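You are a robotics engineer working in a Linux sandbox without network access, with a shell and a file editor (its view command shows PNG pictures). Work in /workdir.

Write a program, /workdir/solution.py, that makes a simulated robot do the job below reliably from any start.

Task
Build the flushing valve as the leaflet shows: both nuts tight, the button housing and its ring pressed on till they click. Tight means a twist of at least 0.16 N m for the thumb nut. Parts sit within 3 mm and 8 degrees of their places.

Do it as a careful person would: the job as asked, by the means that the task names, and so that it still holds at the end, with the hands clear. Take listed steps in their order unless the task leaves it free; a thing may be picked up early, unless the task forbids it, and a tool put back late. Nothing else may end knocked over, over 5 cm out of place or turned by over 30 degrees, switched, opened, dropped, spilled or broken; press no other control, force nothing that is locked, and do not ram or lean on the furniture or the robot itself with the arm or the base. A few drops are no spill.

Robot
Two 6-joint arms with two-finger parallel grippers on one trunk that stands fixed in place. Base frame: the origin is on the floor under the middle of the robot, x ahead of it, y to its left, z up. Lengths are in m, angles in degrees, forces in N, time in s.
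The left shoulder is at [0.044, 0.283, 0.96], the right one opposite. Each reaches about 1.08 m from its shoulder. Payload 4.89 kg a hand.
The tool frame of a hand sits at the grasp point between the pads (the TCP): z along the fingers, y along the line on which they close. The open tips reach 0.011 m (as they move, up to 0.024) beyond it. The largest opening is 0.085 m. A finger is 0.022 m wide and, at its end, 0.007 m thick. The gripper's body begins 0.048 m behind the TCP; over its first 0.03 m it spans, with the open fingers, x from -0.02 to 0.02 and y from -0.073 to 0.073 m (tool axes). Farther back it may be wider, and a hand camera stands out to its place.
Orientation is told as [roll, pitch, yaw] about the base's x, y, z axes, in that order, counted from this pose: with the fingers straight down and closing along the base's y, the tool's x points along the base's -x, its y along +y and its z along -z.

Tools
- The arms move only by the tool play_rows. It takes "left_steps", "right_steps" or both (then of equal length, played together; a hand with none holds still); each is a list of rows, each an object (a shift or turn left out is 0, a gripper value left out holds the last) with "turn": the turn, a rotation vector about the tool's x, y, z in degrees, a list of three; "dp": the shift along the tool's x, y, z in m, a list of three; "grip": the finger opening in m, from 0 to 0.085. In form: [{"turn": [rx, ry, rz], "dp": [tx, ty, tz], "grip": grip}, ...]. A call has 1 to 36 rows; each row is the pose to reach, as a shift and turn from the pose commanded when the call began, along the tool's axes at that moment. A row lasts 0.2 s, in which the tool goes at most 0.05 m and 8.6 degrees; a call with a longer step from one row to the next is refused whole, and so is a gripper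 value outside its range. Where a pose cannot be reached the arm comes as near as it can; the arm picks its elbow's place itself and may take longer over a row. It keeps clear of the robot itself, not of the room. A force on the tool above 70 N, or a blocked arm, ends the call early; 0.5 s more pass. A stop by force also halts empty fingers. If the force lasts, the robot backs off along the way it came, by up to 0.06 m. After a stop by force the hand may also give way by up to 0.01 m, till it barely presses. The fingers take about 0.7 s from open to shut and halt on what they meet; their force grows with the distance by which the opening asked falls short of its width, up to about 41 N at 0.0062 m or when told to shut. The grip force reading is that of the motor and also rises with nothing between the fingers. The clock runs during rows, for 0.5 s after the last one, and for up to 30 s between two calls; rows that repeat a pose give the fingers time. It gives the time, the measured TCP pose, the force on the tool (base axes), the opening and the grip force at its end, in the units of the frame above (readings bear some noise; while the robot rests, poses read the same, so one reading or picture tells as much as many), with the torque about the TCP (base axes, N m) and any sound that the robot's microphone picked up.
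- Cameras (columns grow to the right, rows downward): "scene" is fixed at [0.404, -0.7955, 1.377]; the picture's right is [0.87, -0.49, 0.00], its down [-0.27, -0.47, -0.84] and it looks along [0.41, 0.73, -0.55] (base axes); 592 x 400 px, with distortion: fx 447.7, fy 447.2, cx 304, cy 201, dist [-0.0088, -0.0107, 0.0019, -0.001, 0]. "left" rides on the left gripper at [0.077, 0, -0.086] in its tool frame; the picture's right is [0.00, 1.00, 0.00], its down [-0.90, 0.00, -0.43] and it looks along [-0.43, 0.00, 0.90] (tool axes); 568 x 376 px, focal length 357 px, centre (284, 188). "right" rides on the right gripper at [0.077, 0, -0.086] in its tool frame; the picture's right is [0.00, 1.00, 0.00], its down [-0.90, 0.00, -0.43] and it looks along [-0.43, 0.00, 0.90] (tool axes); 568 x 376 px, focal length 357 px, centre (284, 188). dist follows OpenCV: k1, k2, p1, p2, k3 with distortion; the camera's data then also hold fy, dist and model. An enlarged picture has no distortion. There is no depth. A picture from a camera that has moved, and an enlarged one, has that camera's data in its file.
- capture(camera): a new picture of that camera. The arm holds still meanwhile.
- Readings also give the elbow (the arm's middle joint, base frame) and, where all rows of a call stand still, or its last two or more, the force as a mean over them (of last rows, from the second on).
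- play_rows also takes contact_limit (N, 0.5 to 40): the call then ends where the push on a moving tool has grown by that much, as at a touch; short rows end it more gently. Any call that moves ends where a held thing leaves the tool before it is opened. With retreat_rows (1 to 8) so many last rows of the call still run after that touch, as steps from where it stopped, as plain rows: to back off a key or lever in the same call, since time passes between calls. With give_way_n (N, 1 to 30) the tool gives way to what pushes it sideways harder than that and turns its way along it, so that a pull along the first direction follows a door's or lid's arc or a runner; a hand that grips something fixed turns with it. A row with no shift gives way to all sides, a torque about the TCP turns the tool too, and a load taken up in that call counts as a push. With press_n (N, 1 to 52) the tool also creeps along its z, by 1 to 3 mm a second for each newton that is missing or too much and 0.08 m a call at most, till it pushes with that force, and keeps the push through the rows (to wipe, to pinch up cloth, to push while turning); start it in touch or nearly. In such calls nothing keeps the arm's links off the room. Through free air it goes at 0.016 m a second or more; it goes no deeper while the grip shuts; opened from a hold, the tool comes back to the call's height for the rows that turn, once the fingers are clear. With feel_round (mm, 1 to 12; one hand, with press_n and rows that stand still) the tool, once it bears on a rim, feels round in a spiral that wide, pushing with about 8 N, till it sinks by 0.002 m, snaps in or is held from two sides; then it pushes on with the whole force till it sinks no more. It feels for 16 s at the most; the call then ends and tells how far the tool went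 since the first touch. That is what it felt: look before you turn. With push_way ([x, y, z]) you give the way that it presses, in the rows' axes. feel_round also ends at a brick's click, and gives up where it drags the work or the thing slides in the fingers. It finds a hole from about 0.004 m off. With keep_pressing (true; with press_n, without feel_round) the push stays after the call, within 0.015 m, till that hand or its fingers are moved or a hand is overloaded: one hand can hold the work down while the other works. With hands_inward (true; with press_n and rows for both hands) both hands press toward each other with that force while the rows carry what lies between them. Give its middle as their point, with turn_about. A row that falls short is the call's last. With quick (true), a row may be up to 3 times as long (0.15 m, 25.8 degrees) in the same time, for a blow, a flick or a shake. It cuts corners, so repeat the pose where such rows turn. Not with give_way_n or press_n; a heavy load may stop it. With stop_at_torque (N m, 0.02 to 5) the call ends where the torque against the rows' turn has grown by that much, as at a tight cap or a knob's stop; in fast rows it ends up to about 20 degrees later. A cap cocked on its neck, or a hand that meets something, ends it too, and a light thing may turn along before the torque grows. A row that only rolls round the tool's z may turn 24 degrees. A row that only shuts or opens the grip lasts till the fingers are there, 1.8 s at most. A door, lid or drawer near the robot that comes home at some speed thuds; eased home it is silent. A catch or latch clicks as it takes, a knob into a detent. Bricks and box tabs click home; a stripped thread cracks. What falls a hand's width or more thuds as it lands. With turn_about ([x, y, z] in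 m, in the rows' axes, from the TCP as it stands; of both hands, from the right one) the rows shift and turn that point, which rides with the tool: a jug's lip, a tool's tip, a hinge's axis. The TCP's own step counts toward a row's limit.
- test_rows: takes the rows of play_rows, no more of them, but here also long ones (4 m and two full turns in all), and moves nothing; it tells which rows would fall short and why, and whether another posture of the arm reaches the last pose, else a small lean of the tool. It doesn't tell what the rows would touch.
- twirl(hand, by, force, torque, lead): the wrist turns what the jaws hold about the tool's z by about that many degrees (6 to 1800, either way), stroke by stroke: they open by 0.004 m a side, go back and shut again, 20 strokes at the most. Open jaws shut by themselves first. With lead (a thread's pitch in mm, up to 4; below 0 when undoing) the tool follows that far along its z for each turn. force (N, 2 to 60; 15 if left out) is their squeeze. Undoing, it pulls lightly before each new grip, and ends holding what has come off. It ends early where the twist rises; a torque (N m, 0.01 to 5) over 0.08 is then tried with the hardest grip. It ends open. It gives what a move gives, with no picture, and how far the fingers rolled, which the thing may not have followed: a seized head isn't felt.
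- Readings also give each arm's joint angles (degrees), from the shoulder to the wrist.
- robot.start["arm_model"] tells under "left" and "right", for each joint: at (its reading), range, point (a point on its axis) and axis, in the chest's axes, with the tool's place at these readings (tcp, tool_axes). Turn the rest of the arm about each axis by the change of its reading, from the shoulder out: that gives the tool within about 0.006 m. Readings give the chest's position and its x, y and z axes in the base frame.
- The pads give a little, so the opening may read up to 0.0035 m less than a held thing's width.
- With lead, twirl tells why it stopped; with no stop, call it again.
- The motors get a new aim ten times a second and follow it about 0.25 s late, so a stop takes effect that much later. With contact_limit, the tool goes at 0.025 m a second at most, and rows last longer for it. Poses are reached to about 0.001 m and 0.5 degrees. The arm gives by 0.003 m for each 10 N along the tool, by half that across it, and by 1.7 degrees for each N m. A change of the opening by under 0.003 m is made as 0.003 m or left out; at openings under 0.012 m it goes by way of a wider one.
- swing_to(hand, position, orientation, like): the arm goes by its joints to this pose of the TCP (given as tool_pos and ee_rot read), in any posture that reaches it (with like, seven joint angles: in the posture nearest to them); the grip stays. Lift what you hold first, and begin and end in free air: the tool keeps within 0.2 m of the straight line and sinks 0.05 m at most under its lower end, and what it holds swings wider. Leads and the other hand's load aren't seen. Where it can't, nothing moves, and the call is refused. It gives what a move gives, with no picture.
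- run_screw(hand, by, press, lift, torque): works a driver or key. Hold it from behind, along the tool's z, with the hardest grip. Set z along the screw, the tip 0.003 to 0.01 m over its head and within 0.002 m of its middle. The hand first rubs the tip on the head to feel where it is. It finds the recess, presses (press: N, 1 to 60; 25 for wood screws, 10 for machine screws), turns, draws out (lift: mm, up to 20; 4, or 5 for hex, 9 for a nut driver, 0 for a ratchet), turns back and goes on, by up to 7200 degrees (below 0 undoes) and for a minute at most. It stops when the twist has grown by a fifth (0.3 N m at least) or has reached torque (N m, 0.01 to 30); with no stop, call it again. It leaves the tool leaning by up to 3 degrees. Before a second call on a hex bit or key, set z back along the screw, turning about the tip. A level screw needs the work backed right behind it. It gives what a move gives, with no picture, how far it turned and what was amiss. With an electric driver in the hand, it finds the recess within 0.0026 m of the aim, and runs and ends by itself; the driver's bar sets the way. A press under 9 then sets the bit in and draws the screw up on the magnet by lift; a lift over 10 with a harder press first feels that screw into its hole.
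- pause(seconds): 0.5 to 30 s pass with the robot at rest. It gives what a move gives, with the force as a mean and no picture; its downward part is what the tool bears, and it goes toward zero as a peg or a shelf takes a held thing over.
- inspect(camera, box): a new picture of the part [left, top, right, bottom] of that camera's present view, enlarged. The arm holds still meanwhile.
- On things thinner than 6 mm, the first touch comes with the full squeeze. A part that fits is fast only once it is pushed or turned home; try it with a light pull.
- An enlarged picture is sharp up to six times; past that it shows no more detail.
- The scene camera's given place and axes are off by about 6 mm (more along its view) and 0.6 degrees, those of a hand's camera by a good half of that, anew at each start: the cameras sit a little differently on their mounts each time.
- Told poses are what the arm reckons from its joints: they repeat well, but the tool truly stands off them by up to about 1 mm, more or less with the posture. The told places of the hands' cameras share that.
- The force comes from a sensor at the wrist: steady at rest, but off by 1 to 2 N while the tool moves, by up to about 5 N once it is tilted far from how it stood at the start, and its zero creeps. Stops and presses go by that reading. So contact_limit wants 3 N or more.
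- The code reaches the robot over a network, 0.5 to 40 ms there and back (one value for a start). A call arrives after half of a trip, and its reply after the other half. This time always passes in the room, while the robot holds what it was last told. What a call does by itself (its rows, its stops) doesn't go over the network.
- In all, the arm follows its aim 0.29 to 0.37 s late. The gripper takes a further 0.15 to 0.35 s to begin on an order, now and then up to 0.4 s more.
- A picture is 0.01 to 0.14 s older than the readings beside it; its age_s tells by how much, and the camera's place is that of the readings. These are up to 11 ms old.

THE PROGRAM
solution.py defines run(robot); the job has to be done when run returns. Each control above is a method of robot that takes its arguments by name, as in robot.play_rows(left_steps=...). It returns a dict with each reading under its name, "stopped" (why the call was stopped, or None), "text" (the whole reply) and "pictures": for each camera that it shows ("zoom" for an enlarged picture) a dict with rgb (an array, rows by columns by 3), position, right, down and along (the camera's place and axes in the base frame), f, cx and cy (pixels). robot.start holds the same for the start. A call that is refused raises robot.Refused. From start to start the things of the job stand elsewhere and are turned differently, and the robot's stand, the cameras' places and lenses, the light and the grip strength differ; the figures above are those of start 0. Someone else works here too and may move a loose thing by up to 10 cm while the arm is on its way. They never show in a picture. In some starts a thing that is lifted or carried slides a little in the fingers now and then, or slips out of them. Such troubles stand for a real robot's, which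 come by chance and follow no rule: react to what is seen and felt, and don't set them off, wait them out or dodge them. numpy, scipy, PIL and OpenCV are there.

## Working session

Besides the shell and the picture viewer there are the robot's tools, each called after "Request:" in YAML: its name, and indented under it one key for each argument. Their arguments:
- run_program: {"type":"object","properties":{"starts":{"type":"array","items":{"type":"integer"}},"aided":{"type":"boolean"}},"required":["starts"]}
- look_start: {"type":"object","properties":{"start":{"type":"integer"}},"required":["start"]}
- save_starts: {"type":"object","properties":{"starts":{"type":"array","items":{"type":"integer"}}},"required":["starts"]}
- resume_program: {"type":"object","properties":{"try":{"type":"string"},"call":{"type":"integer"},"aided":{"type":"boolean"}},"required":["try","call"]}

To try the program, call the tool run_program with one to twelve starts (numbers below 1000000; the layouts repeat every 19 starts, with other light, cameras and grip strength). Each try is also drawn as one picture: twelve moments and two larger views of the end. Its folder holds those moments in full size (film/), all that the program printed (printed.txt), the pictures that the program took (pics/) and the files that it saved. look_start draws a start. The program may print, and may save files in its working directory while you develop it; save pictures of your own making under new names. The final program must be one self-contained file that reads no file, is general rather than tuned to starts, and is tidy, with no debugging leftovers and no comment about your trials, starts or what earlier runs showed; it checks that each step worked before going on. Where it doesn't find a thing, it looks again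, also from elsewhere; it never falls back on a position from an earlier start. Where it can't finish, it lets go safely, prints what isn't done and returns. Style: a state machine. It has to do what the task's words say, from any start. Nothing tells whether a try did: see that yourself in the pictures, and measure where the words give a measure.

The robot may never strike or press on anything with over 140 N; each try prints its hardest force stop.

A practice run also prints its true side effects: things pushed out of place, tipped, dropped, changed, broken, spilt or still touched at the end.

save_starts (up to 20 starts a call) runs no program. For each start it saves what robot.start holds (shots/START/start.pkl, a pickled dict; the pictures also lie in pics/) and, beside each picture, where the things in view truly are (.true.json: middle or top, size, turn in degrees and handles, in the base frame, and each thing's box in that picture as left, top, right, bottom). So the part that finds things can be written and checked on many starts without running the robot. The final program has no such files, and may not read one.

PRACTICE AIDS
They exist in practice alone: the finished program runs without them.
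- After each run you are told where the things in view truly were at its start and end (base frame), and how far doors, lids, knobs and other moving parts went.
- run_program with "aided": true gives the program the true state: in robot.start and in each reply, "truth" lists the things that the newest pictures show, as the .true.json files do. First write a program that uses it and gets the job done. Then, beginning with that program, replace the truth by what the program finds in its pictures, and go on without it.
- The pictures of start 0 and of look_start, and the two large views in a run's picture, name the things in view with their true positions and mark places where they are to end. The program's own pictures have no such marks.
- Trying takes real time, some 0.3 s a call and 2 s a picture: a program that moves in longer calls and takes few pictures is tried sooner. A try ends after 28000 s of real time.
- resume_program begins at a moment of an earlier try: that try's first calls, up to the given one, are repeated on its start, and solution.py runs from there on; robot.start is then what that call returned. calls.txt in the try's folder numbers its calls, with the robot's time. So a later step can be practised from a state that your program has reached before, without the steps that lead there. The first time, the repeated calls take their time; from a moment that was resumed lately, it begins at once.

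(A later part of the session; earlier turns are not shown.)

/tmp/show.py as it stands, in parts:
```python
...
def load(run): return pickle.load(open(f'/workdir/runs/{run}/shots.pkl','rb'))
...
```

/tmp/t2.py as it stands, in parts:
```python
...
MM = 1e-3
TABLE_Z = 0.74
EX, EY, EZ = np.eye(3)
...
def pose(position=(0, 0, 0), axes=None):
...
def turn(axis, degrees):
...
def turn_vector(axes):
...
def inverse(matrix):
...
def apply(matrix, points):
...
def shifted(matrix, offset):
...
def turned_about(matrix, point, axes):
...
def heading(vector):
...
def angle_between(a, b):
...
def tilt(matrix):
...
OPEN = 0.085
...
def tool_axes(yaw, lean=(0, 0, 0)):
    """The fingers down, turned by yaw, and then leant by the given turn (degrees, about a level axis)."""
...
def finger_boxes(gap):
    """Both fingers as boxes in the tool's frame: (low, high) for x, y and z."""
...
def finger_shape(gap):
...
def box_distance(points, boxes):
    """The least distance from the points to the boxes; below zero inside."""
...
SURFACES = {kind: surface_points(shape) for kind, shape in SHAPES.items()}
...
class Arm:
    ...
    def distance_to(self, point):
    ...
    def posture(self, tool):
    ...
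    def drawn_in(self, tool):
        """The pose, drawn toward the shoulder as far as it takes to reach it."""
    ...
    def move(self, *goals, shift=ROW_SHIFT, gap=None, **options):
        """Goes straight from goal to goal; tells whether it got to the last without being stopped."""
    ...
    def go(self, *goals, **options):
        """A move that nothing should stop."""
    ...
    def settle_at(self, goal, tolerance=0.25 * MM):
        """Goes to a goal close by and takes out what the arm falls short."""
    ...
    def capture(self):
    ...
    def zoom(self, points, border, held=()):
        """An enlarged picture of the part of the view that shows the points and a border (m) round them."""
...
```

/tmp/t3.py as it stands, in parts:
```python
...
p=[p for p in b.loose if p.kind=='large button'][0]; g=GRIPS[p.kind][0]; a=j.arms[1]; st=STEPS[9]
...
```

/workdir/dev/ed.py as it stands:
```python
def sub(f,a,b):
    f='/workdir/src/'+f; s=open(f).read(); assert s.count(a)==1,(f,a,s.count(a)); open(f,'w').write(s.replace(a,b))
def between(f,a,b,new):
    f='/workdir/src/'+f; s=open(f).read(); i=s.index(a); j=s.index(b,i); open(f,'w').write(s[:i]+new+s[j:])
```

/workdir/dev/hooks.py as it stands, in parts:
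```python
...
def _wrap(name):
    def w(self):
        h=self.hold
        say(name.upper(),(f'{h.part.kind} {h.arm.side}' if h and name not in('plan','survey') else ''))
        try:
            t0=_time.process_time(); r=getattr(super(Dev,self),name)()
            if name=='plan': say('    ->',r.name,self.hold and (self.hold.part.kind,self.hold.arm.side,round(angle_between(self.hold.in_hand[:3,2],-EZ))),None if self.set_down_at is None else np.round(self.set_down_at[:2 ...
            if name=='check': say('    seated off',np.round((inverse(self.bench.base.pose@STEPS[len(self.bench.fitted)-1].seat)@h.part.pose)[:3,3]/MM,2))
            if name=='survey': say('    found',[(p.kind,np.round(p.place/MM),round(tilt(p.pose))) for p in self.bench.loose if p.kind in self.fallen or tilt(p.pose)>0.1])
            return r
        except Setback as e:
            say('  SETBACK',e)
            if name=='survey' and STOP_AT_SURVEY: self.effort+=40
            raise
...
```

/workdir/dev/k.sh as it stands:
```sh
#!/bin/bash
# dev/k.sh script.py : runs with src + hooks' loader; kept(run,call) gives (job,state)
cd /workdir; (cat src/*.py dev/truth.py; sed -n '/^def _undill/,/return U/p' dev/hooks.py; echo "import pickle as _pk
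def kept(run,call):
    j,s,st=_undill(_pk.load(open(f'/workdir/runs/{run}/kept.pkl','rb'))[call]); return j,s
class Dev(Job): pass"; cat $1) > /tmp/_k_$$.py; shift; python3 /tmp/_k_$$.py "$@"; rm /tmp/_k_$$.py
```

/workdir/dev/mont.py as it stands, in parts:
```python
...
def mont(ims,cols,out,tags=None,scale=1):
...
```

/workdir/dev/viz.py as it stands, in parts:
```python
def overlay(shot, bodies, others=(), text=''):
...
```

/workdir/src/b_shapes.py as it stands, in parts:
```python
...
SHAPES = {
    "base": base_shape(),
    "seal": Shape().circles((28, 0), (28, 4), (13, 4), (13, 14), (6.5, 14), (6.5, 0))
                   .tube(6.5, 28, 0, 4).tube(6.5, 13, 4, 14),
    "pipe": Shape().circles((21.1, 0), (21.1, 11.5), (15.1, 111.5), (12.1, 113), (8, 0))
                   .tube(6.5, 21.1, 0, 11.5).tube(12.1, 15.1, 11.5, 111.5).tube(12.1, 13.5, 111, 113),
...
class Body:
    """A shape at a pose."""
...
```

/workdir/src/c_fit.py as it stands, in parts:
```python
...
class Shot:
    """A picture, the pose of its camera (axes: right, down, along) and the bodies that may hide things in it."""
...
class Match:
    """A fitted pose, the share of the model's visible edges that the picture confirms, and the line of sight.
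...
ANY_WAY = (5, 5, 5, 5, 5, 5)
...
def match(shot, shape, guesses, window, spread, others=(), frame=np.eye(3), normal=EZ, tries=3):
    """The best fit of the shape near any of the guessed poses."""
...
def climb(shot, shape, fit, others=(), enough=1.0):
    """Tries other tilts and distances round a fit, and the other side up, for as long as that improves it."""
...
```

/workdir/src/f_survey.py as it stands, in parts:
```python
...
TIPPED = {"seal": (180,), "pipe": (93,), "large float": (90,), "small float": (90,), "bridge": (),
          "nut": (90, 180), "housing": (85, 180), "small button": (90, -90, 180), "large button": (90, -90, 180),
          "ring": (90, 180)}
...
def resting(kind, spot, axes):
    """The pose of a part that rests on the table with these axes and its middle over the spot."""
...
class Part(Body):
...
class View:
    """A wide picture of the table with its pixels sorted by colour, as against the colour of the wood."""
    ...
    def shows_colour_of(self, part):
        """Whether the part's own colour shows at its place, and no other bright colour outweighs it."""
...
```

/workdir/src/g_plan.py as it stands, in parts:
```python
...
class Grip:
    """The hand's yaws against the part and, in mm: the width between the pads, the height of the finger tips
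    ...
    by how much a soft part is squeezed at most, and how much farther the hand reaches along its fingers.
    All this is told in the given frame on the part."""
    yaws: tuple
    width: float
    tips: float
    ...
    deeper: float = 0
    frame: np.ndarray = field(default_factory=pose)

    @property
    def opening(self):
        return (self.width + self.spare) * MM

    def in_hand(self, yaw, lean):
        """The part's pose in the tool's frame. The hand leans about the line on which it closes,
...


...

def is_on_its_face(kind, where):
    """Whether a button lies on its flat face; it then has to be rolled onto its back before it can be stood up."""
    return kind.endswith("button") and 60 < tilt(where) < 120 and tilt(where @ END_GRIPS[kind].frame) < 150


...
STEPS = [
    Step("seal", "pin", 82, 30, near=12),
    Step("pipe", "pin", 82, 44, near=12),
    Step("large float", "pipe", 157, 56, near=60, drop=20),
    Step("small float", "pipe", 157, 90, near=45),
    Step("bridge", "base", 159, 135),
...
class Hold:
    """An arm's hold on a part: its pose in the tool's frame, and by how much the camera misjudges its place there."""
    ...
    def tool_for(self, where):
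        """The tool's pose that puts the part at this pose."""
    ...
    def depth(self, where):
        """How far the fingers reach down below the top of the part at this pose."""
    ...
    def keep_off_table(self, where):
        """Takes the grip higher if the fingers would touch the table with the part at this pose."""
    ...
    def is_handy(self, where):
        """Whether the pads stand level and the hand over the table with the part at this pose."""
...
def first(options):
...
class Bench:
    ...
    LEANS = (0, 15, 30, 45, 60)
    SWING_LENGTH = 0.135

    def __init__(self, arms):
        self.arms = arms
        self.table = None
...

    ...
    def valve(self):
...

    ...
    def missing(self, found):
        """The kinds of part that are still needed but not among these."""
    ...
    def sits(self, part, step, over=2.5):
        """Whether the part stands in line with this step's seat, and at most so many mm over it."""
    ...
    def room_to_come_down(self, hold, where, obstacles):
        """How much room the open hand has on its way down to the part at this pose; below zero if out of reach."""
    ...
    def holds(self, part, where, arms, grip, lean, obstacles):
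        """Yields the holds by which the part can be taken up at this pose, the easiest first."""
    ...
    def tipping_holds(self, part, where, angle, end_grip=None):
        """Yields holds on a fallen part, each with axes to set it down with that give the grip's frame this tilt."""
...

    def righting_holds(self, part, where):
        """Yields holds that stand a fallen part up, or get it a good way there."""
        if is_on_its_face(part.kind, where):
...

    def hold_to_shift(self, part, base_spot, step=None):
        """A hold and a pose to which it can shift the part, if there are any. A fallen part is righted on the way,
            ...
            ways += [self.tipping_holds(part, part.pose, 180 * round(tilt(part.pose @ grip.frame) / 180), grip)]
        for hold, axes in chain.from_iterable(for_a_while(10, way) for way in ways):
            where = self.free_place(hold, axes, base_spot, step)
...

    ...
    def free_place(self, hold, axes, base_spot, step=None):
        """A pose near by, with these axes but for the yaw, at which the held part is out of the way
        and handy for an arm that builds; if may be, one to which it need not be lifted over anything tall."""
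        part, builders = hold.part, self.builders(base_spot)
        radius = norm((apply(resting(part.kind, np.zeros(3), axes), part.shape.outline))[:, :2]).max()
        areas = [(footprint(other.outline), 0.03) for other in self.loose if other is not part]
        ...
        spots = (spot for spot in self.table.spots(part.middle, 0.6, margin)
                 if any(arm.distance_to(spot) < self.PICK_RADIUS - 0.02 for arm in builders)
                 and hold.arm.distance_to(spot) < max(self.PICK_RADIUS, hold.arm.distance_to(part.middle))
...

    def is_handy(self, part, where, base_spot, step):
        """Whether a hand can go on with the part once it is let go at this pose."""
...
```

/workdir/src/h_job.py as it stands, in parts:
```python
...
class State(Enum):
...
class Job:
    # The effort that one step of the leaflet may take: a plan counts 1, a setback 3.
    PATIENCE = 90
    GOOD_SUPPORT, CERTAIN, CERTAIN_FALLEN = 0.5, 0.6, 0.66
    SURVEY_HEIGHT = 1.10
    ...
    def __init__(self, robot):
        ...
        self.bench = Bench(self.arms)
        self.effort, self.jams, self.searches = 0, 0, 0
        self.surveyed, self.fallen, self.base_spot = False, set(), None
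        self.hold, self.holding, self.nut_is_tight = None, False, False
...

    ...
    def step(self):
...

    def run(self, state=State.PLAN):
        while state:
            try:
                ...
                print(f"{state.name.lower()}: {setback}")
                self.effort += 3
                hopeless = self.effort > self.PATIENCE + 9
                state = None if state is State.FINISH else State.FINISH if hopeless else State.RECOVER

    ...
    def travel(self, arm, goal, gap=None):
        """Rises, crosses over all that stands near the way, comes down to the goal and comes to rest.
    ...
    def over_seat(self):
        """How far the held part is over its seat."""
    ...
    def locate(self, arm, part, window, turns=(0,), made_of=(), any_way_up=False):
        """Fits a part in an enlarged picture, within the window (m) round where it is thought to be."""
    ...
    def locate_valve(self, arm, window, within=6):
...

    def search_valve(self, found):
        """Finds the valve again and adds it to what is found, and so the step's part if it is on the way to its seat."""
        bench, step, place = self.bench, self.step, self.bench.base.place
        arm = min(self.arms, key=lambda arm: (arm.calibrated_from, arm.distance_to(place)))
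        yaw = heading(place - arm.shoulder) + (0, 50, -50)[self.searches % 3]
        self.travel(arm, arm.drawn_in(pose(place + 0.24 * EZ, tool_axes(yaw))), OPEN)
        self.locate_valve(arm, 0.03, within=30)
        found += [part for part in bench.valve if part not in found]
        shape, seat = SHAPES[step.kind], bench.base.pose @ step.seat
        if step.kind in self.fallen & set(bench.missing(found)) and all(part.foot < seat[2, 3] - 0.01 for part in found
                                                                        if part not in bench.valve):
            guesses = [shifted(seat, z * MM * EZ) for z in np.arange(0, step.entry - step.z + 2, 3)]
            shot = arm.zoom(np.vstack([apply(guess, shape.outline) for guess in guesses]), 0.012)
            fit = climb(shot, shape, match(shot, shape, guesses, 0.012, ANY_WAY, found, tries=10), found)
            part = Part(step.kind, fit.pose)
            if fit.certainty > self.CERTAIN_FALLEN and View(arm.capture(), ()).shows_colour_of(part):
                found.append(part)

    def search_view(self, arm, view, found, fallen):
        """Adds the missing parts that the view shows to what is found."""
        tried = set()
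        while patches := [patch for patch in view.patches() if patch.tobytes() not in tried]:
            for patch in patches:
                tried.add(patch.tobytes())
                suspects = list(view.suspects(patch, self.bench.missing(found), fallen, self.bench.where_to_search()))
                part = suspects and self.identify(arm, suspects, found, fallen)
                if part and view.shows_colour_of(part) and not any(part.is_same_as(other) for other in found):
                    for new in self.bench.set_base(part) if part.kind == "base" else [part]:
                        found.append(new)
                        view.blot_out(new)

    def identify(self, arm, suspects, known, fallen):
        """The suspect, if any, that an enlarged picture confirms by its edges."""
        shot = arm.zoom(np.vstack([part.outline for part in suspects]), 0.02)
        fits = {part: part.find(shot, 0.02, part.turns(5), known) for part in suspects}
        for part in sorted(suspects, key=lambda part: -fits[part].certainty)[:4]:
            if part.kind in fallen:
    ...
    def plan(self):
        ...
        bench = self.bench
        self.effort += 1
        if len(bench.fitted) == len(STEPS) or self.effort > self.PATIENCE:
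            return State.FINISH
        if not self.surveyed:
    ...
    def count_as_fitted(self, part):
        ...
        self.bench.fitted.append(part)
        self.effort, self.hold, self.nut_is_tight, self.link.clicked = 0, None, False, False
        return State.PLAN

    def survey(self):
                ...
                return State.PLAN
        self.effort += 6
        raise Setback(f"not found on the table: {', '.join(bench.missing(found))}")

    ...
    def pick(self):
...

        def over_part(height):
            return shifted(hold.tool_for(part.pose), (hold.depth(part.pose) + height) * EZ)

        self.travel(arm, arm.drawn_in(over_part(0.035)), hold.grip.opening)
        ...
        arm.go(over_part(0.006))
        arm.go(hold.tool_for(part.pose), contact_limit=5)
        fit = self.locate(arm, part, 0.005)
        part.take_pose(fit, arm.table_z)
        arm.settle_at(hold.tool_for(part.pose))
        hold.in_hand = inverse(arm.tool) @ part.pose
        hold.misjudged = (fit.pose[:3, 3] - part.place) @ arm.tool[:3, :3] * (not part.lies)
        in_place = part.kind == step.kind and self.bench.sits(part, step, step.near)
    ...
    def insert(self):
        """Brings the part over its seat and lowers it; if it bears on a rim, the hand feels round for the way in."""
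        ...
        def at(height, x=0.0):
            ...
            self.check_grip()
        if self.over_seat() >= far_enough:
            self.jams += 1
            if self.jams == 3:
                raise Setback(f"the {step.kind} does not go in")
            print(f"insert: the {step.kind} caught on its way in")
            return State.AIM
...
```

```bash
cd /workdir && grep -n -v "fit[0-9]" runs/041_start85/log.txt | sed -n '20,62p' | cut -c1-200; cat dev/t8.py | head -50; cat dev/tip.sh
```

```text
82:[ 204.5 #137]     grip 30.0 of 30 force 57.9
83:[ 204.5 #137] SET_DOWN pipe left
84:[ 206.8 #138]     play_rows {} stopped= the held thing left the tool; the commanded pose is now the measured o [] F [-0.3, 1.4, -1.1] T [-0.19, -0.1, -0.06] z [0.9485, 0.0481, 0.8941]  gap 0.0
85:[ 206.8 #138]   SETBACK the left arm was stopped: stopped in row 9 (left hand): the held thing left the tool; the commanded pose is now the measured one
86:[ 206.8 #138] RECOVER pipe left
87:[ 210.7 #140] PLAN 
88:[ 210.7 #140]     -> SURVEY None [0.675 0.05 ] 0.0s
89:[ 210.7 #140] SURVEY 
133:[ 270.1 #187]     found [('pipe', array([1030.,  109.,  763.]), 93)]
134:[ 270.1 #187] PLAN 
135:[ 270.1 #187]     -> CALIBRATE ('seal', 'right', 0) None 0.9s
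136:[ 270.1 #187] CALIBRATE seal right
147:[ 316.5 #218]     mount 9 [-1.04  2.43  3.18] [ 0.15 -0.03 -0.09] base [ 840.  -176.3  740.8] [-7.0e-04  2.3e-03  1.0e+00] miss 0.29
148:[ 316.5 #218] PLAN 
149:[ 316.5 #218]     -> PICK ('seal', 'right', 0) None 0.5s
150:[ 316.5 #218] PICK seal right
153:[ 328.7 #228]     grip 20.4 of 26 force 57.8
154:[ 330.1 #229]     grip 20.9 of 26 force 57.8
155:[ 330.1 #229] AIM seal right
156:[ 335.5 #231]     grip 20.9 of 26 force 57.4
158:[ 335.5 #232]     in hand change [0.22 0.14 0.29] [ 0.   0.3 -0. ] bias [ 0. -0. -0.]
161:[ 335.5 #234] INSERT seal right
162:[ 345.8 #240]     play_rows {'contact_limit': 5} stopped= the force on the tool changed by as much as was asked; the commanded p [] F [0.6, 0.0, -0.4] T [0.0, 0.07, 0.01] z [0.8395, -0.1759, 0.849
163:[ 345.8 #240]     grip 20.4 of 26 force 57.5
164:[ 345.8 #240]     over seat 49.01  F [ 0.6  0.  -0.4]
165:[ 352.1 #243] CHECK seal right
168:[ 358.0 #249]     seated off [0.35 0.03 0.  ]
169:[ 358.0 #249] PLAN 
170:[ 358.0 #249]   SETBACK no hand gets at what is needed next
171:[ 358.0 #249] RECOVER 
172:[ 358.0 #249] PLAN 
173:[ 358.0 #249]     -> SURVEY None None 0.0s
174:[ 358.0 #249] SURVEY 
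225:[ 413.5 #299]     found [('pipe', array([1030.,  109.,  763.]), 93)]
226:[ 413.5 #299] PLAN 
227:[ 413.5 #299]   SETBACK no hand gets at what is needed next
228:[ 413.5 #299] RECOVER 
229:[ 413.5 #299] PLAN 
230:[ 413.5 #299]     -> SURVEY None None 0.0s
231:[ 413.5 #299] SURVEY 
271:[ 464.4 #348]     found [('pipe', array([1097.,  218.,  763.]), 89)]
272:[ 464.4 #348] PLAN 
273:[ 464.4 #348]   SETBACK no hand gets at what is needed next
# tipped parts: plan from a state in which the step's part lies near the valve
def prepared(k,upto):
    j=Job(FakeRobot(k)); b=j.bench
    P=layout(k); b.base=[p for p in P if p.kind=='base'][0]; b.loose=[p for p in P if p.kind!='base']; b.table=BoxTable(P); j.surveyed=True
    for a in j.arms: a.calibrated_from=0.5
    while True:
        st=j.plan(); h=j.hold
        if st is State.DRAW_BASE: b.move_valve(b.drawn(h,b.post_shift(h,j.base_spot)))
        elif j.set_down_at is not None: h.part.pose=j.set_down_at
        else:
            yield j
            seat,_=b.way_in(h,j.step); h.part.pose=seat; j.count_as_fitted(h.part)
            if len(b.fitted)==len(STEPS): return
import copy
def settle(kind,w):
    if 1<tilt(w)<75: return level(w,TABLE_Z)
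    if is_on_its_face(kind,w) and tilt(w@END_GRIPS[kind].frame)>80: return resting(kind,apply(w,MIDDLES[kind])*[1,1,0]+TABLE_Z*EZ,turn(EZ,heading(w[:3,2]))@turn(EY,90)@turn(EZ,180*(kind=='large button')))
    return w
def trial(j0,angle,rng):
    j=copy.copy(j0); b=j.bench=copy.copy(j0.bench); b.loose=[Part(p.kind,p.pose) for p in b.loose]; b.fitted=[Part(p.kind,p.pose) for p in b.fitted]; b.base=Part('base',b.base.pose); b.loose0=b.loose[:]
    part=b.loose[j0.bench.loose.index(j0.hold.part)]
    for _ in range(200):
        part.pose=resting(part.kind,b.base.place+rng.uniform(0.07 if RMAX<0.2 else 0.2,RMAX)*direction(rng.uniform(0,360)),turn(EZ,rng.uniform(0,360))@turn(EY,angle))
        if all(distance_from(footprint(o.outline),part.outline)>0.004 and distance_from(footprint(part.outline),o.outline)>0.004 for o in b.parts(but=[part])) and 0.62<part.middle[0]<1.06 and abs(part.middle[1])<0.6: break
    b.loose=[p for p in b.loose if p is part or p.kind!=part.kind]
    log=[str(np.round(b.base.place[:2],2))+str(np.round((part.middle-b.base.place)[:2],2))]; t0=time.time()
    lean=lambda h,w:int(round(angle_between(h.tool_for(w)[:3,2],-EZ)*np.sign(h.tool_for(w)[2,0])))
    try:
        for _ in range(9):
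            st=j.plan(); h=j.hold
            if st is State.DRAW_BASE: b.move_valve(b.drawn(h,b.post_shift(h,j.base_spot))); log.append('DRAG'); continue
            if j.set_down_at is None: log.append('OK'); break
            p=h.part; w=j.set_down_at
            log.append(f'{"" if p is part else p.kind}{h.arm.side[0]}({lean(h,p.pose)}>{lean(h,w)}) t{tilt(w):.0f}'); p.pose=settle(p.kind,w)
    except Setback as e: log.append('FAIL')
    return ' '.join(log)+f' {time.time()-t0:.0f}s'
if __name__=='__main__':
    RMAX=float(sys.argv[2])
    for k in eval(sys.argv[1]):
        rng=np.random.default_rng(k)
        for j in prepared(k,0):
            for angle in TIPPED[j.step.kind]: print(f'{j.step.kind} {angle}: [{k}]',trial(j,angle,rng),flush=True)
#!/bin/bash
cd /workdir; cat src/*.py dev/truth.py <(sed '/^if __name__/,$d' dev/t2.py) dev/t8.py > /tmp/t8.py; (timeout 550 python3 /tmp/t8.py "$1" $3 > /tmp/o1 2>&1 & timeout 550 python3 /tmp/t8.py "$2" $3 > /tmp/o2 2>&1; wait); cat /tmp/o1 /tmp/o2 | grep -c " OK "; cat /tmp/o1 /tmp/o2 | grep -v " OK " | cut -c1-200; grep -c DRAG /tmp/o1 /tmp/o2; cat /tmp/o1 /tmp/o2 | awk '{print $NF}' | sort -n | tail -3
```

View /workdir/runs/041_start85/film.png

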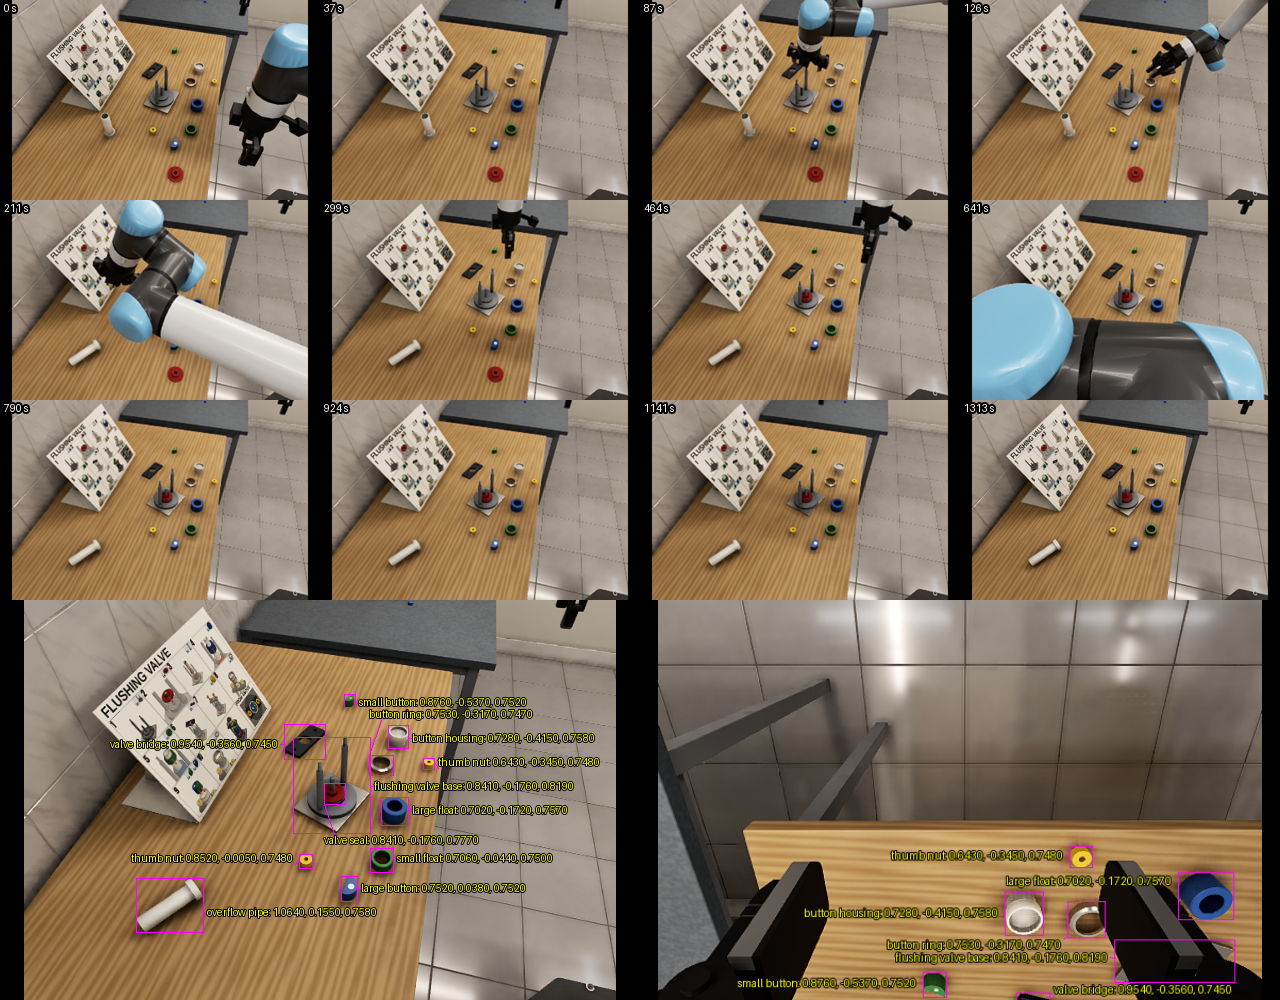

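```bash
cd /workdir && cp -r src /tmp/src_041 && cat > /tmp/e.py <<'E'
from ed import *
sub('g_plan.py','''    All this is told in the given frame on the part."""
''','''    All this is told in the given frame on the part, once the closing fingers have made their change to its pose."""
''')
sub('g_plan.py','''    frame: np.ndarray = field(default_factory=pose)

''','''    frame: np.ndarray = field(default_factory=pose)
    change: np.ndarray = field(default_factory=pose)

''')
sub('g_plan.py','''    def righting_holds(self, part, where):
''','''    def askew_holds(self, part):
        """Yields holds for a lying pipe along which no hand can lean: the open fingers come down askew and turn it."""
        obstacles = self.obstacles(but=[part])
        for skew, (lean, tips), sign in product((20, -20, 35, -35, 50, -50), ((45, 90), (30, 90), (135, 55), (150, 62)), (1, -1)):
            grip = Grip((0, 180), 30, tips, spare=54, deeper=5, change=turned_about(pose(), tips * MM * EZ, turn(EX, skew)))
            where = part.pose @ grip.change
            for hold in self.holds(part, where, self.arms, grip, sign * lean, obstacles):
                if self.room_to_come_down(hold, where, part.surface) > 3 * MM:
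                    yield hold, where[:3, :3]

    def righting_holds(self, part, where):
''')
sub('g_plan.py','''        for hold, axes in chain.from_iterable(''','''        elif part.lies and part.kind == "pipe":
            ways += [self.askew_holds(part)]
        for hold, axes in chain.from_iterable(''')
sub('h_job.py','''        def over_part(height):
            return shifted(hold.tool_for(part.pose), (hold.depth(part.pose) + height) * EZ)
''','''        def round_part():
            return hold.tool_for(part.pose @ hold.grip.change)

        def over_part(height):
            return shifted(round_part(), (hold.depth(part.pose @ hold.grip.change) + height) * EZ)
''')
sub('h_job.py','''        arm.go(hold.tool_for(part.pose), contact_limit=5)
''','''        arm.go(round_part(), contact_limit=5)
''')
sub('h_job.py','''        arm.settle_at(hold.tool_for(part.pose))
        hold.in_hand = inverse(arm.tool) @ part.pose
''','''        arm.settle_at(round_part())
        hold.in_hand = inverse(arm.tool) @ part.pose @ hold.grip.change
''')
sub('h_job.py','''        if self.over_seat() >= far_enough:
            self.jams += 1
''','''        if self.over_seat() >= far_enough:
            # Off its neighbour first, or it would drag that up with it.
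            arm.move(at(step.z + self.over_seat() / MM + 2, aside), shift=0.002)
            self.jams += 1
''')
E
PYTHONPATH=dev python3 /tmp/e.py
cat > /tmp/a.py <<'E'
j,s=kept('041_start85',299); b=j.bench
pipe=[p for p in b.loose if p.kind=='pipe'][0]
t=time.time(); r=b.hold_to_shift(pipe,b.base.place,j.step); print('real case',r and (r[0].arm.side,r[0].grip.tips,np.round(turn_vector(r[0].grip.change[:3,:3])),np.round(r[1][:3,3],3),round(angle_between(r[0].tool_for(r[1])[:3,2],-EZ))),time.time()-t)
arm=b.arms[0]; b.arms=[arm]; b.loose=[pipe]; b.table.obstacles=np.zeros((0,3))
for d in (0.92,0.96,1.0,1.04,1.08,1.12):
    row=''
    for h in range(0,360,15):
        pipe.pose=resting('pipe',np.array([arm.shoulder[0]+d,arm.shoulder[1],TABLE_Z]),turn(EZ,h)@turn(EY,93))
        row+='R' if first(b.righting_holds(pipe,pipe.pose)) else 't' if first(b.tipping_holds(pipe,pipe.pose,90)) else 'a' if first(b.askew_holds(pipe)) else '.'
    print(d,row,flush=True)
E
timeout 560 dev/k.sh /tmp/a.py
```

```text
real case None 0.361541748046875
0.92 tttttRRRRRRRRRRRRRRRtttt
0.96 ttttttRRRRRRRRRRRRRttttt
1.0 ttttt.aaRRRRRRRRRaaatttt
1.04 ttta...aaRRRRRRRaa...ttt
1.08 ........aaaRRRaaa.......
1.12 ........................
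```

```bash
cd /workdir && cat > /tmp/e.py <<'E'
from ed import *
sub('g_plan.py','''        for skew, (lean, tips), sign in product((20, -20, 35, -35, 50, -50), ((45, 90), (30, 90), (135, 55), (150, 62)), (1, -1)):
            grip = Grip((0, 180), 30, tips, spare=54, deeper=5, change=turned_about(pose(), tips * MM * EZ, turn(EX, skew)))
''','''        for skew, (lean, tips, pivot), sign in product((20, -20, 35, -35, 48, -48), self.ASKEW, (1, -1)):
            grip = Grip((0, 180), 30, tips, spare=54, deeper=5, change=turned_about(pose(), pivot * MM * EZ, turn(EX, skew)))
''')
sub('g_plan.py','''    SWING_LENGTH = 0.135
''','''    SWING_LENGTH = 0.135
    # For the pipe gripped askew: the hand's lean, and the heights (mm) on the pipe of the finger tips and of its pivot.
    ASKEW = ((45, 90, 100), (30, 90, 100), (135, 55, 35), (150, 50, 25))
''')
E
PYTHONPATH=dev python3 /tmp/e.py
cat > /tmp/b.py <<'E'
j,s=kept('041_start85',299); b=j.bench
pipe=[p for p in b.loose if p.kind=='pipe'][0]; arm=b.arms[0]
pipe.pose=resting('pipe',np.array([arm.shoulder[0]+0.9,arm.shoulder[1],TABLE_Z]),turn(EY,93))
for lean,tipss,offs in ((45,(80,90,100),(0,10,20)),(30,(80,90,100),(0,10,20)),(135,(35,45,55,70),(-10,-20,-30)),(150,(35,45,55,70),(-10,-20,-30))):
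  for tips in tipss:
    row=[]
    for off in offs:
      for skew in (35,48,58):
        g=Grip((0,180),30,tips,spare=54,deeper=5,change=turned_about(pose(),(tips+off)*MM*EZ,turn(EX,skew))); where=pipe.pose@g.change; best=-99
        for yaw,sg in product((0,180),(1,-1)):
            h=Hold(arm,pipe,g,g.in_hand(yaw,sg*lean))
            if h.is_handy(where):
                T=h.keep_off_table(where).tool_for(where)
                best=max(best,min(box_distance(apply(inverse(shifted(T,z*EZ)),pipe.surface),finger_boxes(g.opening)) for z in np.arange(0,.06,.005))/MM)
                closed=box_distance(apply(inverse(T)@where,SURFACES['pipe'][SURFACES['pipe'][:,2]<0.012]),finger_boxes(0.030))/MM
        row.append(f'{best:4.0f}')
      row.append('|')
    print(lean,tips,*row,'flange',round(closed,1))
E
dev/k.sh /tmp/b.py
```

```text
45 80   11    9    8 |   17   11    6 |   12    4   -1 | flange 65.0
45 90   18   17   13 |   18   11    5 |   12    4   -1 | flange 75.0
45 100   23   18   13 |   18   11    5 |   13    4   -1 | flange 85.0
30 80   11    9    8 |   17   12    6 |   13    5   -0 | flange 64.2
30 90   17   17   14 |   19   12    6 |   13    5   -1 | flange 74.1
30 100   24   19   14 |   19   12    6 |   13    5   -1 | flange 84.1
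135 35   10    9    5 |   12    4   -2 |    7   -1   -4 | flange -3.3
135 45    5    2    1 |   10    4   -2 |    7   -1   -3 | flange -3.6
135 55    0   -4   -4 |    6    2   -2 |    7   -1   -3 | flange -3.6
135 70   -3   -4   -4 |   -1   -2   -4 |    4   -2   -3 | flange 2.3
150 35   10    9    6 |   13    5   -1 |    7   -1   -4 | flange -3.3
150 45    5    2    1 |   10    5   -1 |    7   -1   -4 | flange -6.8
150 55   -1   -4   -4 |    5    2   -1 |    7   -1   -3 | flange -6.8
150 70   -5   -5   -5 |   -2   -3   -4 |    1   -1   -3 | flange -5.3
```

```bash
cd /workdir && cat > /tmp/e.py <<'E'
from ed import *
sub('g_plan.py','''        for skew, (lean, tips, pivot), sign in product((20, -20, 35, -35, 48, -48), self.ASKEW, (1, -1)):
            grip = Grip((0, 180), 30, tips, spare=54, deeper=5, change=turned_about(pose(), pivot * MM * EZ, turn(EX, skew)))
            where = part.pose @ grip.change
            for hold in self.holds(part, where, self.arms, grip, sign * lean, obstacles):
''','''        for skew, lean in product((25, -25, 40, -40, 55, -55), (45, -45, 135, -135, 30, -30, 150, -150)):
            tips = 95 if abs(lean) < 90 else 35
            grip = Grip((0, 180), 30, tips, spare=54, deeper=5, change=turned_about(pose(), tips * MM * EZ, turn(EX, skew)))
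            where = part.pose @ grip.change
            for hold in self.holds(part, where, self.arms, grip, lean, obstacles):
''')
sub('g_plan.py','''    # For the pipe gripped askew: the hand's lean, and the heights (mm) on the pipe of the finger tips and of its pivot.
    ASKEW = ((45, 90, 100), (30, 90, 100), (135, 55, 35), (150, 50, 25))
''','')
E
PYTHONPATH=dev python3 /tmp/e.py; timeout 560 dev/k.sh /tmp/a.py
```

```text
real case None 0.3780970573425293
0.92 tttttRRRRRRRRRRRRRRRtttt
0.96 ttttttRRRRRRRRRRRRRttttt
1.0 tttttaaaRRRRRRRRRaaatttt
1.04 tttaaaaaaRRRRRRRaaaaattt
1.08 aaaaa...aaaRRRaaa...aaaa
1.12 ........................
```

```bash
cd /workdir && cat > /tmp/b.py <<'E'
j,s=kept('041_start85',299); b=j.bench
pipe=[p for p in b.loose if p.kind=='pipe'][0]; print(np.round(pipe.pose,2), b.arms[0].shoulder)
H=list(b.askew_holds(pipe)); print(len(H))
for skew,lean in product((40,-40,55,-55),(135,-135,150,-150)):
    g=Grip((0,180),30,35,spare=54,deeper=5,change=turned_about(pose(),35*MM*EZ,turn(EX,skew))); where=pipe.pose@g.change
    for yaw in (0,180):
        h=Hold(b.arms[0],pipe,g,g.in_hand(yaw,lean))
        if h.is_handy(where):
            T=h.keep_off_table(where).tool_for(where); p=h.arm.posture(T)
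            print(skew,lean,yaw,round(p.stretch,3),round(p.roll),round(b.room_to_come_down(h,where,b.obstacles(but=[pipe])),4),round(b.room_to_come_down(h,where,pipe.surface),4))
E
dev/k.sh /tmp/b.py
```

```text
[[-0.03 -0.82  0.58  1.03]
 [-0.05  0.58  0.81  0.11]
 [-1.    0.   -0.06  0.76]
 [ 0.    0.    0.    1.  ]] [0.0598 0.42   0.96  ]
3
40 135 180 0.788 -158 0.03 0.0033
40 -135 0 0.788 22 0.0191 0.0033
40 150 180 0.785 -162 0.0069 0.0033
40 -150 0 0.785 18 -0.0178 -0.0178
-40 135 180 1.012 -61 -1.0 -1.0
-40 -135 0 1.012 119 -1.0 -1.0
-40 150 180 1.042 -51 -1.0 -1.0
-40 -150 0 1.042 129 -1.0 -1.0
55 135 180 0.77 -171 -1.0 -1.0
55 -135 0 0.77 9 0.0173 0.0025
55 150 180 0.762 -172 -1.0 -1.0
55 -150 0 0.762 8 -0.0195 -0.0195
-55 135 180 1.061 -46 -1.0 -1.0
-55 -135 0 1.061 134 -1.0 -1.0
-55 150 180 1.103 -36 -1.0 -1.0
-55 -150 0 1.103 144 -1.0 -1.0
```

```bash
cd /workdir && cat > /tmp/e.py <<'E'
from ed import *
sub('g_plan.py','''        and handy for an arm that builds; if may be, one to which it need not be lifted over anything tall."""
        part, builders = hold.part, self.builders(base_spot)
''','''        and handy for the arm that takes it next; if may be, one to which it need not be lifted over anything tall."""
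        part, takers = hold.part, self.arms if tilt(axes) > 75 else self.builders(base_spot)
''')
sub('g_plan.py','''self.PICK_RADIUS - 0.02 for arm in builders)''','''self.PICK_RADIUS - 0.02 for arm in takers)''')
sub('g_plan.py','''part.surface) > 3 * MM:''','''part.surface) > 2 * MM:''')
E
PYTHONPATH=dev python3 /tmp/e.py
cat > /tmp/b.py <<'E'
j,s=kept('041_start85',299); b=j.bench
pipe=[p for p in b.loose if p.kind=='pipe'][0]
for _ in range(3):
    t=time.time(); r=b.hold_to_shift(pipe,b.base.place,j.step)
    print('real case',r and (r[0].arm.side,r[0].grip.tips,np.round(turn_vector(r[0].grip.change[:3,:3])),np.round(r[1][:3,3],3),round(tilt(r[1])),round(angle_between(r[0].tool_for(r[1])[:3,2],-EZ))),time.time()-t)
    if not r or tilt(r[1])<10: break
    pipe.pose=r[1]
# the tipped small button in the housing
j,s=kept('041_start75',446); b=j.bench
import pickle
sys.path.insert(0,'/workdir/dev')
S=pickle.load(open('/workdir/runs/041_start75/shots.pkl','rb')); e=S[136]
shot=Shot(e,e['camera'],[Body(finger_shape(e['gap']),e['tool'])]); part=b.fitted.pop(); shape=part.shape
seat=b.base.pose@STEPS[8].seat
t=time.time()
G=[shifted(resting('small button',seat[:3,3],turn(EZ,y)@turn(EY,a)),z*MM*EZ) for a in TIPPED['small button'] for y in range(0,360,15) for z in (0,6,12)]
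f=climb(shot,shape,match(shot,shape,G,0.012,ANY_WAY,b.valve,tries=10),b.valve); print(f.support,f.certainty,np.round(f.pose,3),time.time()-t)
part.pose=f.pose; b.loose.append(part); print('foot',part.foot,'top',part.top,tilt(part.pose))
t=time.time(); r=b.hold_to_shift(part,b.base.place,STEPS[8]); print(r and (r[0].grip.width,r[0].grip.tips,r[0].depth(part.pose),round(tilt(r[1])),round(angle_between(r[0].tool_for(part.pose)[:3,2],-EZ))),time.time()-t)
E
sed -i '1i import sys' /tmp/b.py; dev/k.sh /tmp/b.py
```

```text
real case ('left', 35, array([40.,  0.,  0.]), array([0.882, 0.169, 0.762]), 92, 43) 0.28020429611206055
real case ('left', 60, array([0., 0., 0.]), array([0.75 , 0.125, 0.74 ]), 0, 56) 0.092010498046875
0.6 0.5266819710463655 [[-0.71   0.702 -0.057  0.83 ]
 [ 0.704  0.709 -0.041 -0.142]
 [ 0.012 -0.069 -0.998  0.938]
 [ 0.     0.     0.     1.   ]] 1.4146807193756104
foot 0.9130458821489649 top 0.9395256783014185 175.99753577931196
None 0.8329441547393799
```

```bash
cd /workdir && cat > /tmp/b.py <<'E'
import sys,pickle
sys.path.insert(0,'/workdir/dev')
from mont import mont
exec(open('/workdir/dev/viz.py').read())
j,s=kept('041_start75',446); b=j.bench
S=pickle.load(open('/workdir/runs/041_start75/shots.pkl','rb')); e=S[136]
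shot=Shot(e,e['camera'],[Body(finger_shape(e['gap']),e['tool'])]); part=b.fitted.pop(); shape=part.shape
seat=b.base.pose@STEPS[8].seat; ims=[]
for a in TIPPED['small button']:
    G=[shifted(resting('small button',seat[:3,3],turn(EZ,y)@turn(EY,a)),z*MM*EZ) for y in range(0,360,10) for z in (0,6,12)]
    f0=match(shot,shape,G,0.012,ANY_WAY,b.valve,tries=10); f=climb(shot,shape,f0,b.valve); p=Part('small button',f.pose); print(a,f0.support,f.support,f.certainty,tilt(f.pose),np.round(p.middle,3))
    ims.append(overlay(shot,[Body(shape,f.pose)],b.valve))
    if f.certainty>0.66:
        b.loose.append(p); r=b.hold_to_shift(p,b.base.place,STEPS[8]); b.loose.pop(); print(r and (r[0].grip.width,r[0].grip.tips,r[0].depth(p.pose),round(tilt(r[1])),round(angle_between(r[0].tool_for(p.pose)[:3,2],-EZ))))
mont(ims,3,'/tmp/m.png',['a','b','c'],0.8)
E
dev/k.sh /tmp/b.py
```

```text
90 0.9145299145299145 1.0 0.9680531647016413 79.12411751249269 [ 0.838 -0.137  0.923]
(38.5, 4, np.float64(0.013644068142265264), 90, 7)
-90 0.6691729323308271 0.8925619834710744 0.8446488836198175 79.25930098773881 [ 0.836 -0.139  0.937]
(24.4, 2, np.float64(0.020590332752283058), 90, 61)
180 0.6028368794326241 0.7463768115942029 0.6654605918478572 176.25535021494272 [ 0.815 -0.147  0.953]
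(38.5, 20, np.float64(0.02365177728149681), 180, 5)
```

View /tmp/m.png

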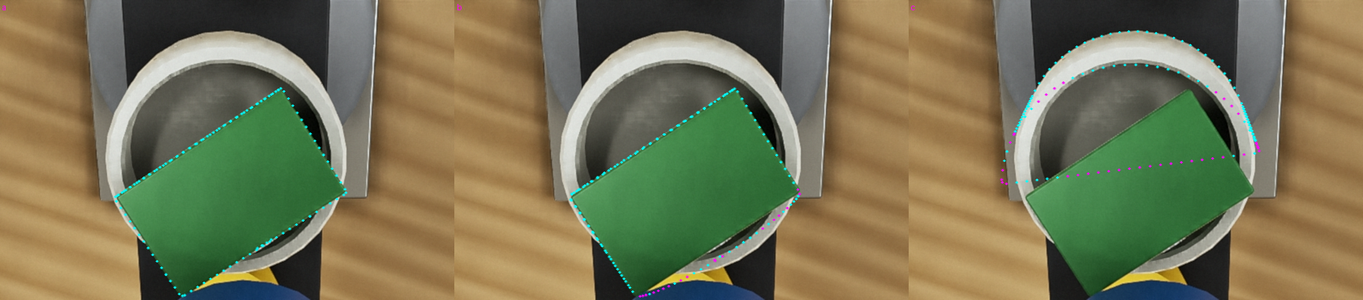

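```bash
cd /workdir && cat > /tmp/e.py <<'E'
from ed import *
s=open('/workdir/src/h_job.py').read()
a=s.index("    def search_valve(self, found):"); b=s.index("    def search_view(self")
new='''    def search_valve(self, found):
        """Finds the valve again and adds it to what is found, and so the step's part if that lies on it.
        A button that keeps the next part from going in may have been knocked; it is then to be fitted again."""
        bench, place = self.bench, self.bench.base.place
        arm = min(self.arms, key=lambda arm: (arm.calibrated_from, arm.distance_to(place)))
        yaw = heading(place - arm.shoulder) + (0, 50, -50)[self.searches % 3]
        self.travel(arm, arm.drawn_in(pose(place + 0.24 * EZ, tool_axes(yaw))), OPEN)
        self.locate_valve(arm, 0.03, within=30)
        if self.jams == self.MOST_JAMS and is_button(bench.valve[-1].kind) and not self.last_part_sits(arm):
            self.fallen.add(bench.fitted.pop().kind)
            self.jams = 0
        found[:] = bench.valve + [part for part in found if part.kind != "base" and part not in bench.fitted]
        high = bench.base.place[2] + (self.step.z - 10) * MM
        if self.step.kind in self.fallen & set(bench.missing(found)) and all(part.foot < high for part in found[len(bench.valve):]):
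            found += self.search_seat(arm, found)

    def last_part_sits(self, arm):
        part, step = self.bench.fitted[-1], STEPS[len(self.bench.fitted) - 1]
        with suppress(Setback):
            return self.bench.sits(Part(part.kind, self.locate(arm, part, 0.003).pose), step)
        return False

    def search_seat(self, arm, known):
        """The step's part, as a list, if it hangs over its seat or, if it is a button, lies in the housing."""
        step, kind = self.step, self.step.kind
        shape, seat = SHAPES[kind], self.bench.base.pose @ step.seat
        attitudes = [[shifted(seat, z * MM * EZ) for z in np.arange(0, step.entry - step.z + 2, 3)]]
        attitudes += [[resting(kind, seat[:3, 3] + z * MM * EZ, turn(EZ, yaw) @ turn(EY, angle))
                       for yaw, z in product(range(0, 360, 10), (0, 6, 12))] for angle in (0, *TIPPED[kind]) if is_button(kind)]
        shot = arm.zoom(np.vstack([apply(guess, shape.outline) for guess in chain(*attitudes)]), 0.012)
        view = View(arm.capture(), ())
        fits = [climb(shot, shape, match(shot, shape, guesses, 0.012, ANY_WAY, known, tries=10), known) for guesses in attitudes]
        parts = [Part(kind, fit.pose) for fit in sorted(fits, key=Match.merit) if fit.certainty > self.CERTAIN_FALLEN]
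        return [part for part in parts if view.shows_colour_of(part)][-1:]

'''
open('/workdir/src/h_job.py','w').write(s[:a]+new+s[b:])
sub('h_job.py','''    PATIENCE = 90
''','''    PATIENCE, MOST_JAMS = 90, 3
''')
sub('h_job.py','''if self.jams == 3:''','''if self.jams == self.MOST_JAMS:''')
sub('h_job.py','''        self.effort, self.jams, self.searches = 0, 0, 0
''','''        self.efforts, self.jams, self.searches = Counter(), 0, 0
''')
sub('h_job.py','''    def run(self, state=State.PLAN):
''','''    def spend(self, effort):
        """Counts effort against the present step; gives what is left of the patience with it."""
        self.efforts[len(self.bench.fitted)] += effort
        return self.PATIENCE - self.efforts[len(self.bench.fitted)]

    def run(self, state=State.PLAN):
''')
sub('h_job.py','''                self.effort += 3
                hopeless = self.effort > self.PATIENCE + 9
''','''                hopeless = self.spend(3) < -9
''')
sub('h_job.py','''        self.effort += 1
        if len(bench.fitted) == len(STEPS) or self.effort > self.PATIENCE:
''','''        if len(bench.fitted) == len(STEPS) or self.spend(1) < 0:
''')
sub('h_job.py','''        self.effort, self.hold, self.nut_is_tight, self.link.clicked = 0, None, False, False
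''','''        self.hold, self.nut_is_tight, self.link.clicked = None, False, False
''')
sub('h_job.py','''        self.effort += 6
''','''        self.spend(6)
''')
sub('g_plan.py','''def is_on_its_face(kind, where):''','''def is_button(kind):
    return kind.endswith("button")


def is_on_its_face(kind, where):''')
sub('g_plan.py','''    return kind.endswith("button") and 60''','''    return is_button(kind) and 60''')
sub('h_job.py','''        found[:] = bench.valve + [part for part in found if part.kind != "base" and part not in bench.fitted]
        high = bench.base.place[2] + (self.step.z - 10) * MM
        if self.step.kind in self.fallen & set(bench.missing(found)) and all(part.foot < high for part in found[len(bench.valve):]):
''','''        found += [part for part in bench.valve if part not in found]
        on_top = [part for part in found if part not in bench.valve and part.foot > bench.base.place[2] + (self.step.z - 10) * MM]
        if self.step.kind in self.fallen & set(bench.missing(found)) and not on_top:
''')
sub('h_job.py','''        if self.jams == self.MOST_JAMS and is_button(bench.valve[-1].kind) and not self.last_part_sits(arm):
            self.fallen.add(bench.fitted.pop().kind)
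            self.jams = 0
''','''        if self.jams == self.MOST_JAMS and is_button(bench.valve[-1].kind) and not self.last_part_sits(arm):
            self.fallen.add(bench.fitted.pop().kind)
        self.jams = 0
''')
E
PYTHONPATH=dev python3 /tmp/e.py; sed -i 's/self.effort+=40/self.spend(40)/' dev/hooks.py; grep -n "effort" dev/*.py | grep -v good_; cat dev/resume.py; cat /tmp/x.py; grep -n -E "\] (PLAN|SURVEY|RECOVER|  SETBACK)" runs/041_start75/log.txt | sed -n '18,30p' | cut -c1-100
```

```text
def restore(robot,run,call):
    job,state,st=_undill(_pk.load(open(f'/workdir/runs/{run}/kept.pkl','rb'))[call])
    job.link.robot=robot; _JOB[0]=job; _N[0]=call
    for a in job.arms: a.wide=st['pictures'][a.side]
    robot.start={**st,**{k:v for k,v in robot.start.items() if k!='pictures'}}
    return job,state
def snap(arm,pts,tag,border=0.01):
    s=arm.zoom(pts,border); _SHOTS.append(dict(rgb=s.rgb,f=s.f,cx=s.centre[0]+.5,cy=s.centre[1]+.5,camera=s.camera,tool=arm.tool,gap=arm.gap,tag=tag)); return s
def run(robot):
    job,state=restore(robot,*FROM)
    try: body(job,state) if 'body' in globals() else job.run(state)
    finally: _pk.dump(_SHOTS,open('shots.pkl','wb')); _pk.dump(_KEPT,open('kept.pkl','wb'))
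FROM=('033_start24',290)
np.set_printoptions(suppress=True)
def body(job,state):
    job.link.readings.update(job.link.robot.start); arm=job.hold.arm
    def truth():
        r=job.link.call('capture',camera='scene'); return [(t['name'][-4:],t['yaw'],t['centre'][2]) for t in r['truth'] if t['name'].endswith(('base','nut'))]
    say('start',arm.tool[:3,3],truth())
    p=arm.tool[:3,3].copy(); H=heading(job.bench.base.place-p)+8; y0=yaw_and_lean(arm.tool[:3,:3])[0]
    y=y0+wrapped(H+25-y0,180)
    arm.go(shifted(arm.tool,0.015*EZ)); arm.go(pose(p+0.015*EZ,tool_axes(y))); arm.settle_at(pose(p,tool_axes(y))); arm.grip(0); arm.pause()
    say('gripped',arm.gap,arm._read('ft_torque'),truth())
    for k in range(10):
        arm.play([{'turn':[0,0,1]},{'turn':[0,0,2]},{'turn':[0,0,2]},{'turn':[0,0,2]}])
        say('turn',k,round(yaw_and_lean(arm.tool[:3,:3])[0]-y,1),arm._read('ft_torque')[2],truth() if k%2 else '')
346:[ 999.2 #494]   SETBACK the large button does not go in
347:[ 999.2 #494] RECOVER large button right
354:[1010.6 #502] PLAN 
356:[1010.6 #502] SURVEY 
376:[1060.1 #539] PLAN 
416:[1105.8 #583]   SETBACK the large button does not go in
417:[1105.8 #583] RECOVER large button right
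424:[1117.4 #591] PLAN 
426:[1117.4 #591] SURVEY 
466:[1171.8 #630] PLAN 
506:[1215.2 #672]   SETBACK the large button does not go in
507:[1215.2 #672] RECOVER large button right
514:[1226.7 #680] PLAN 
```

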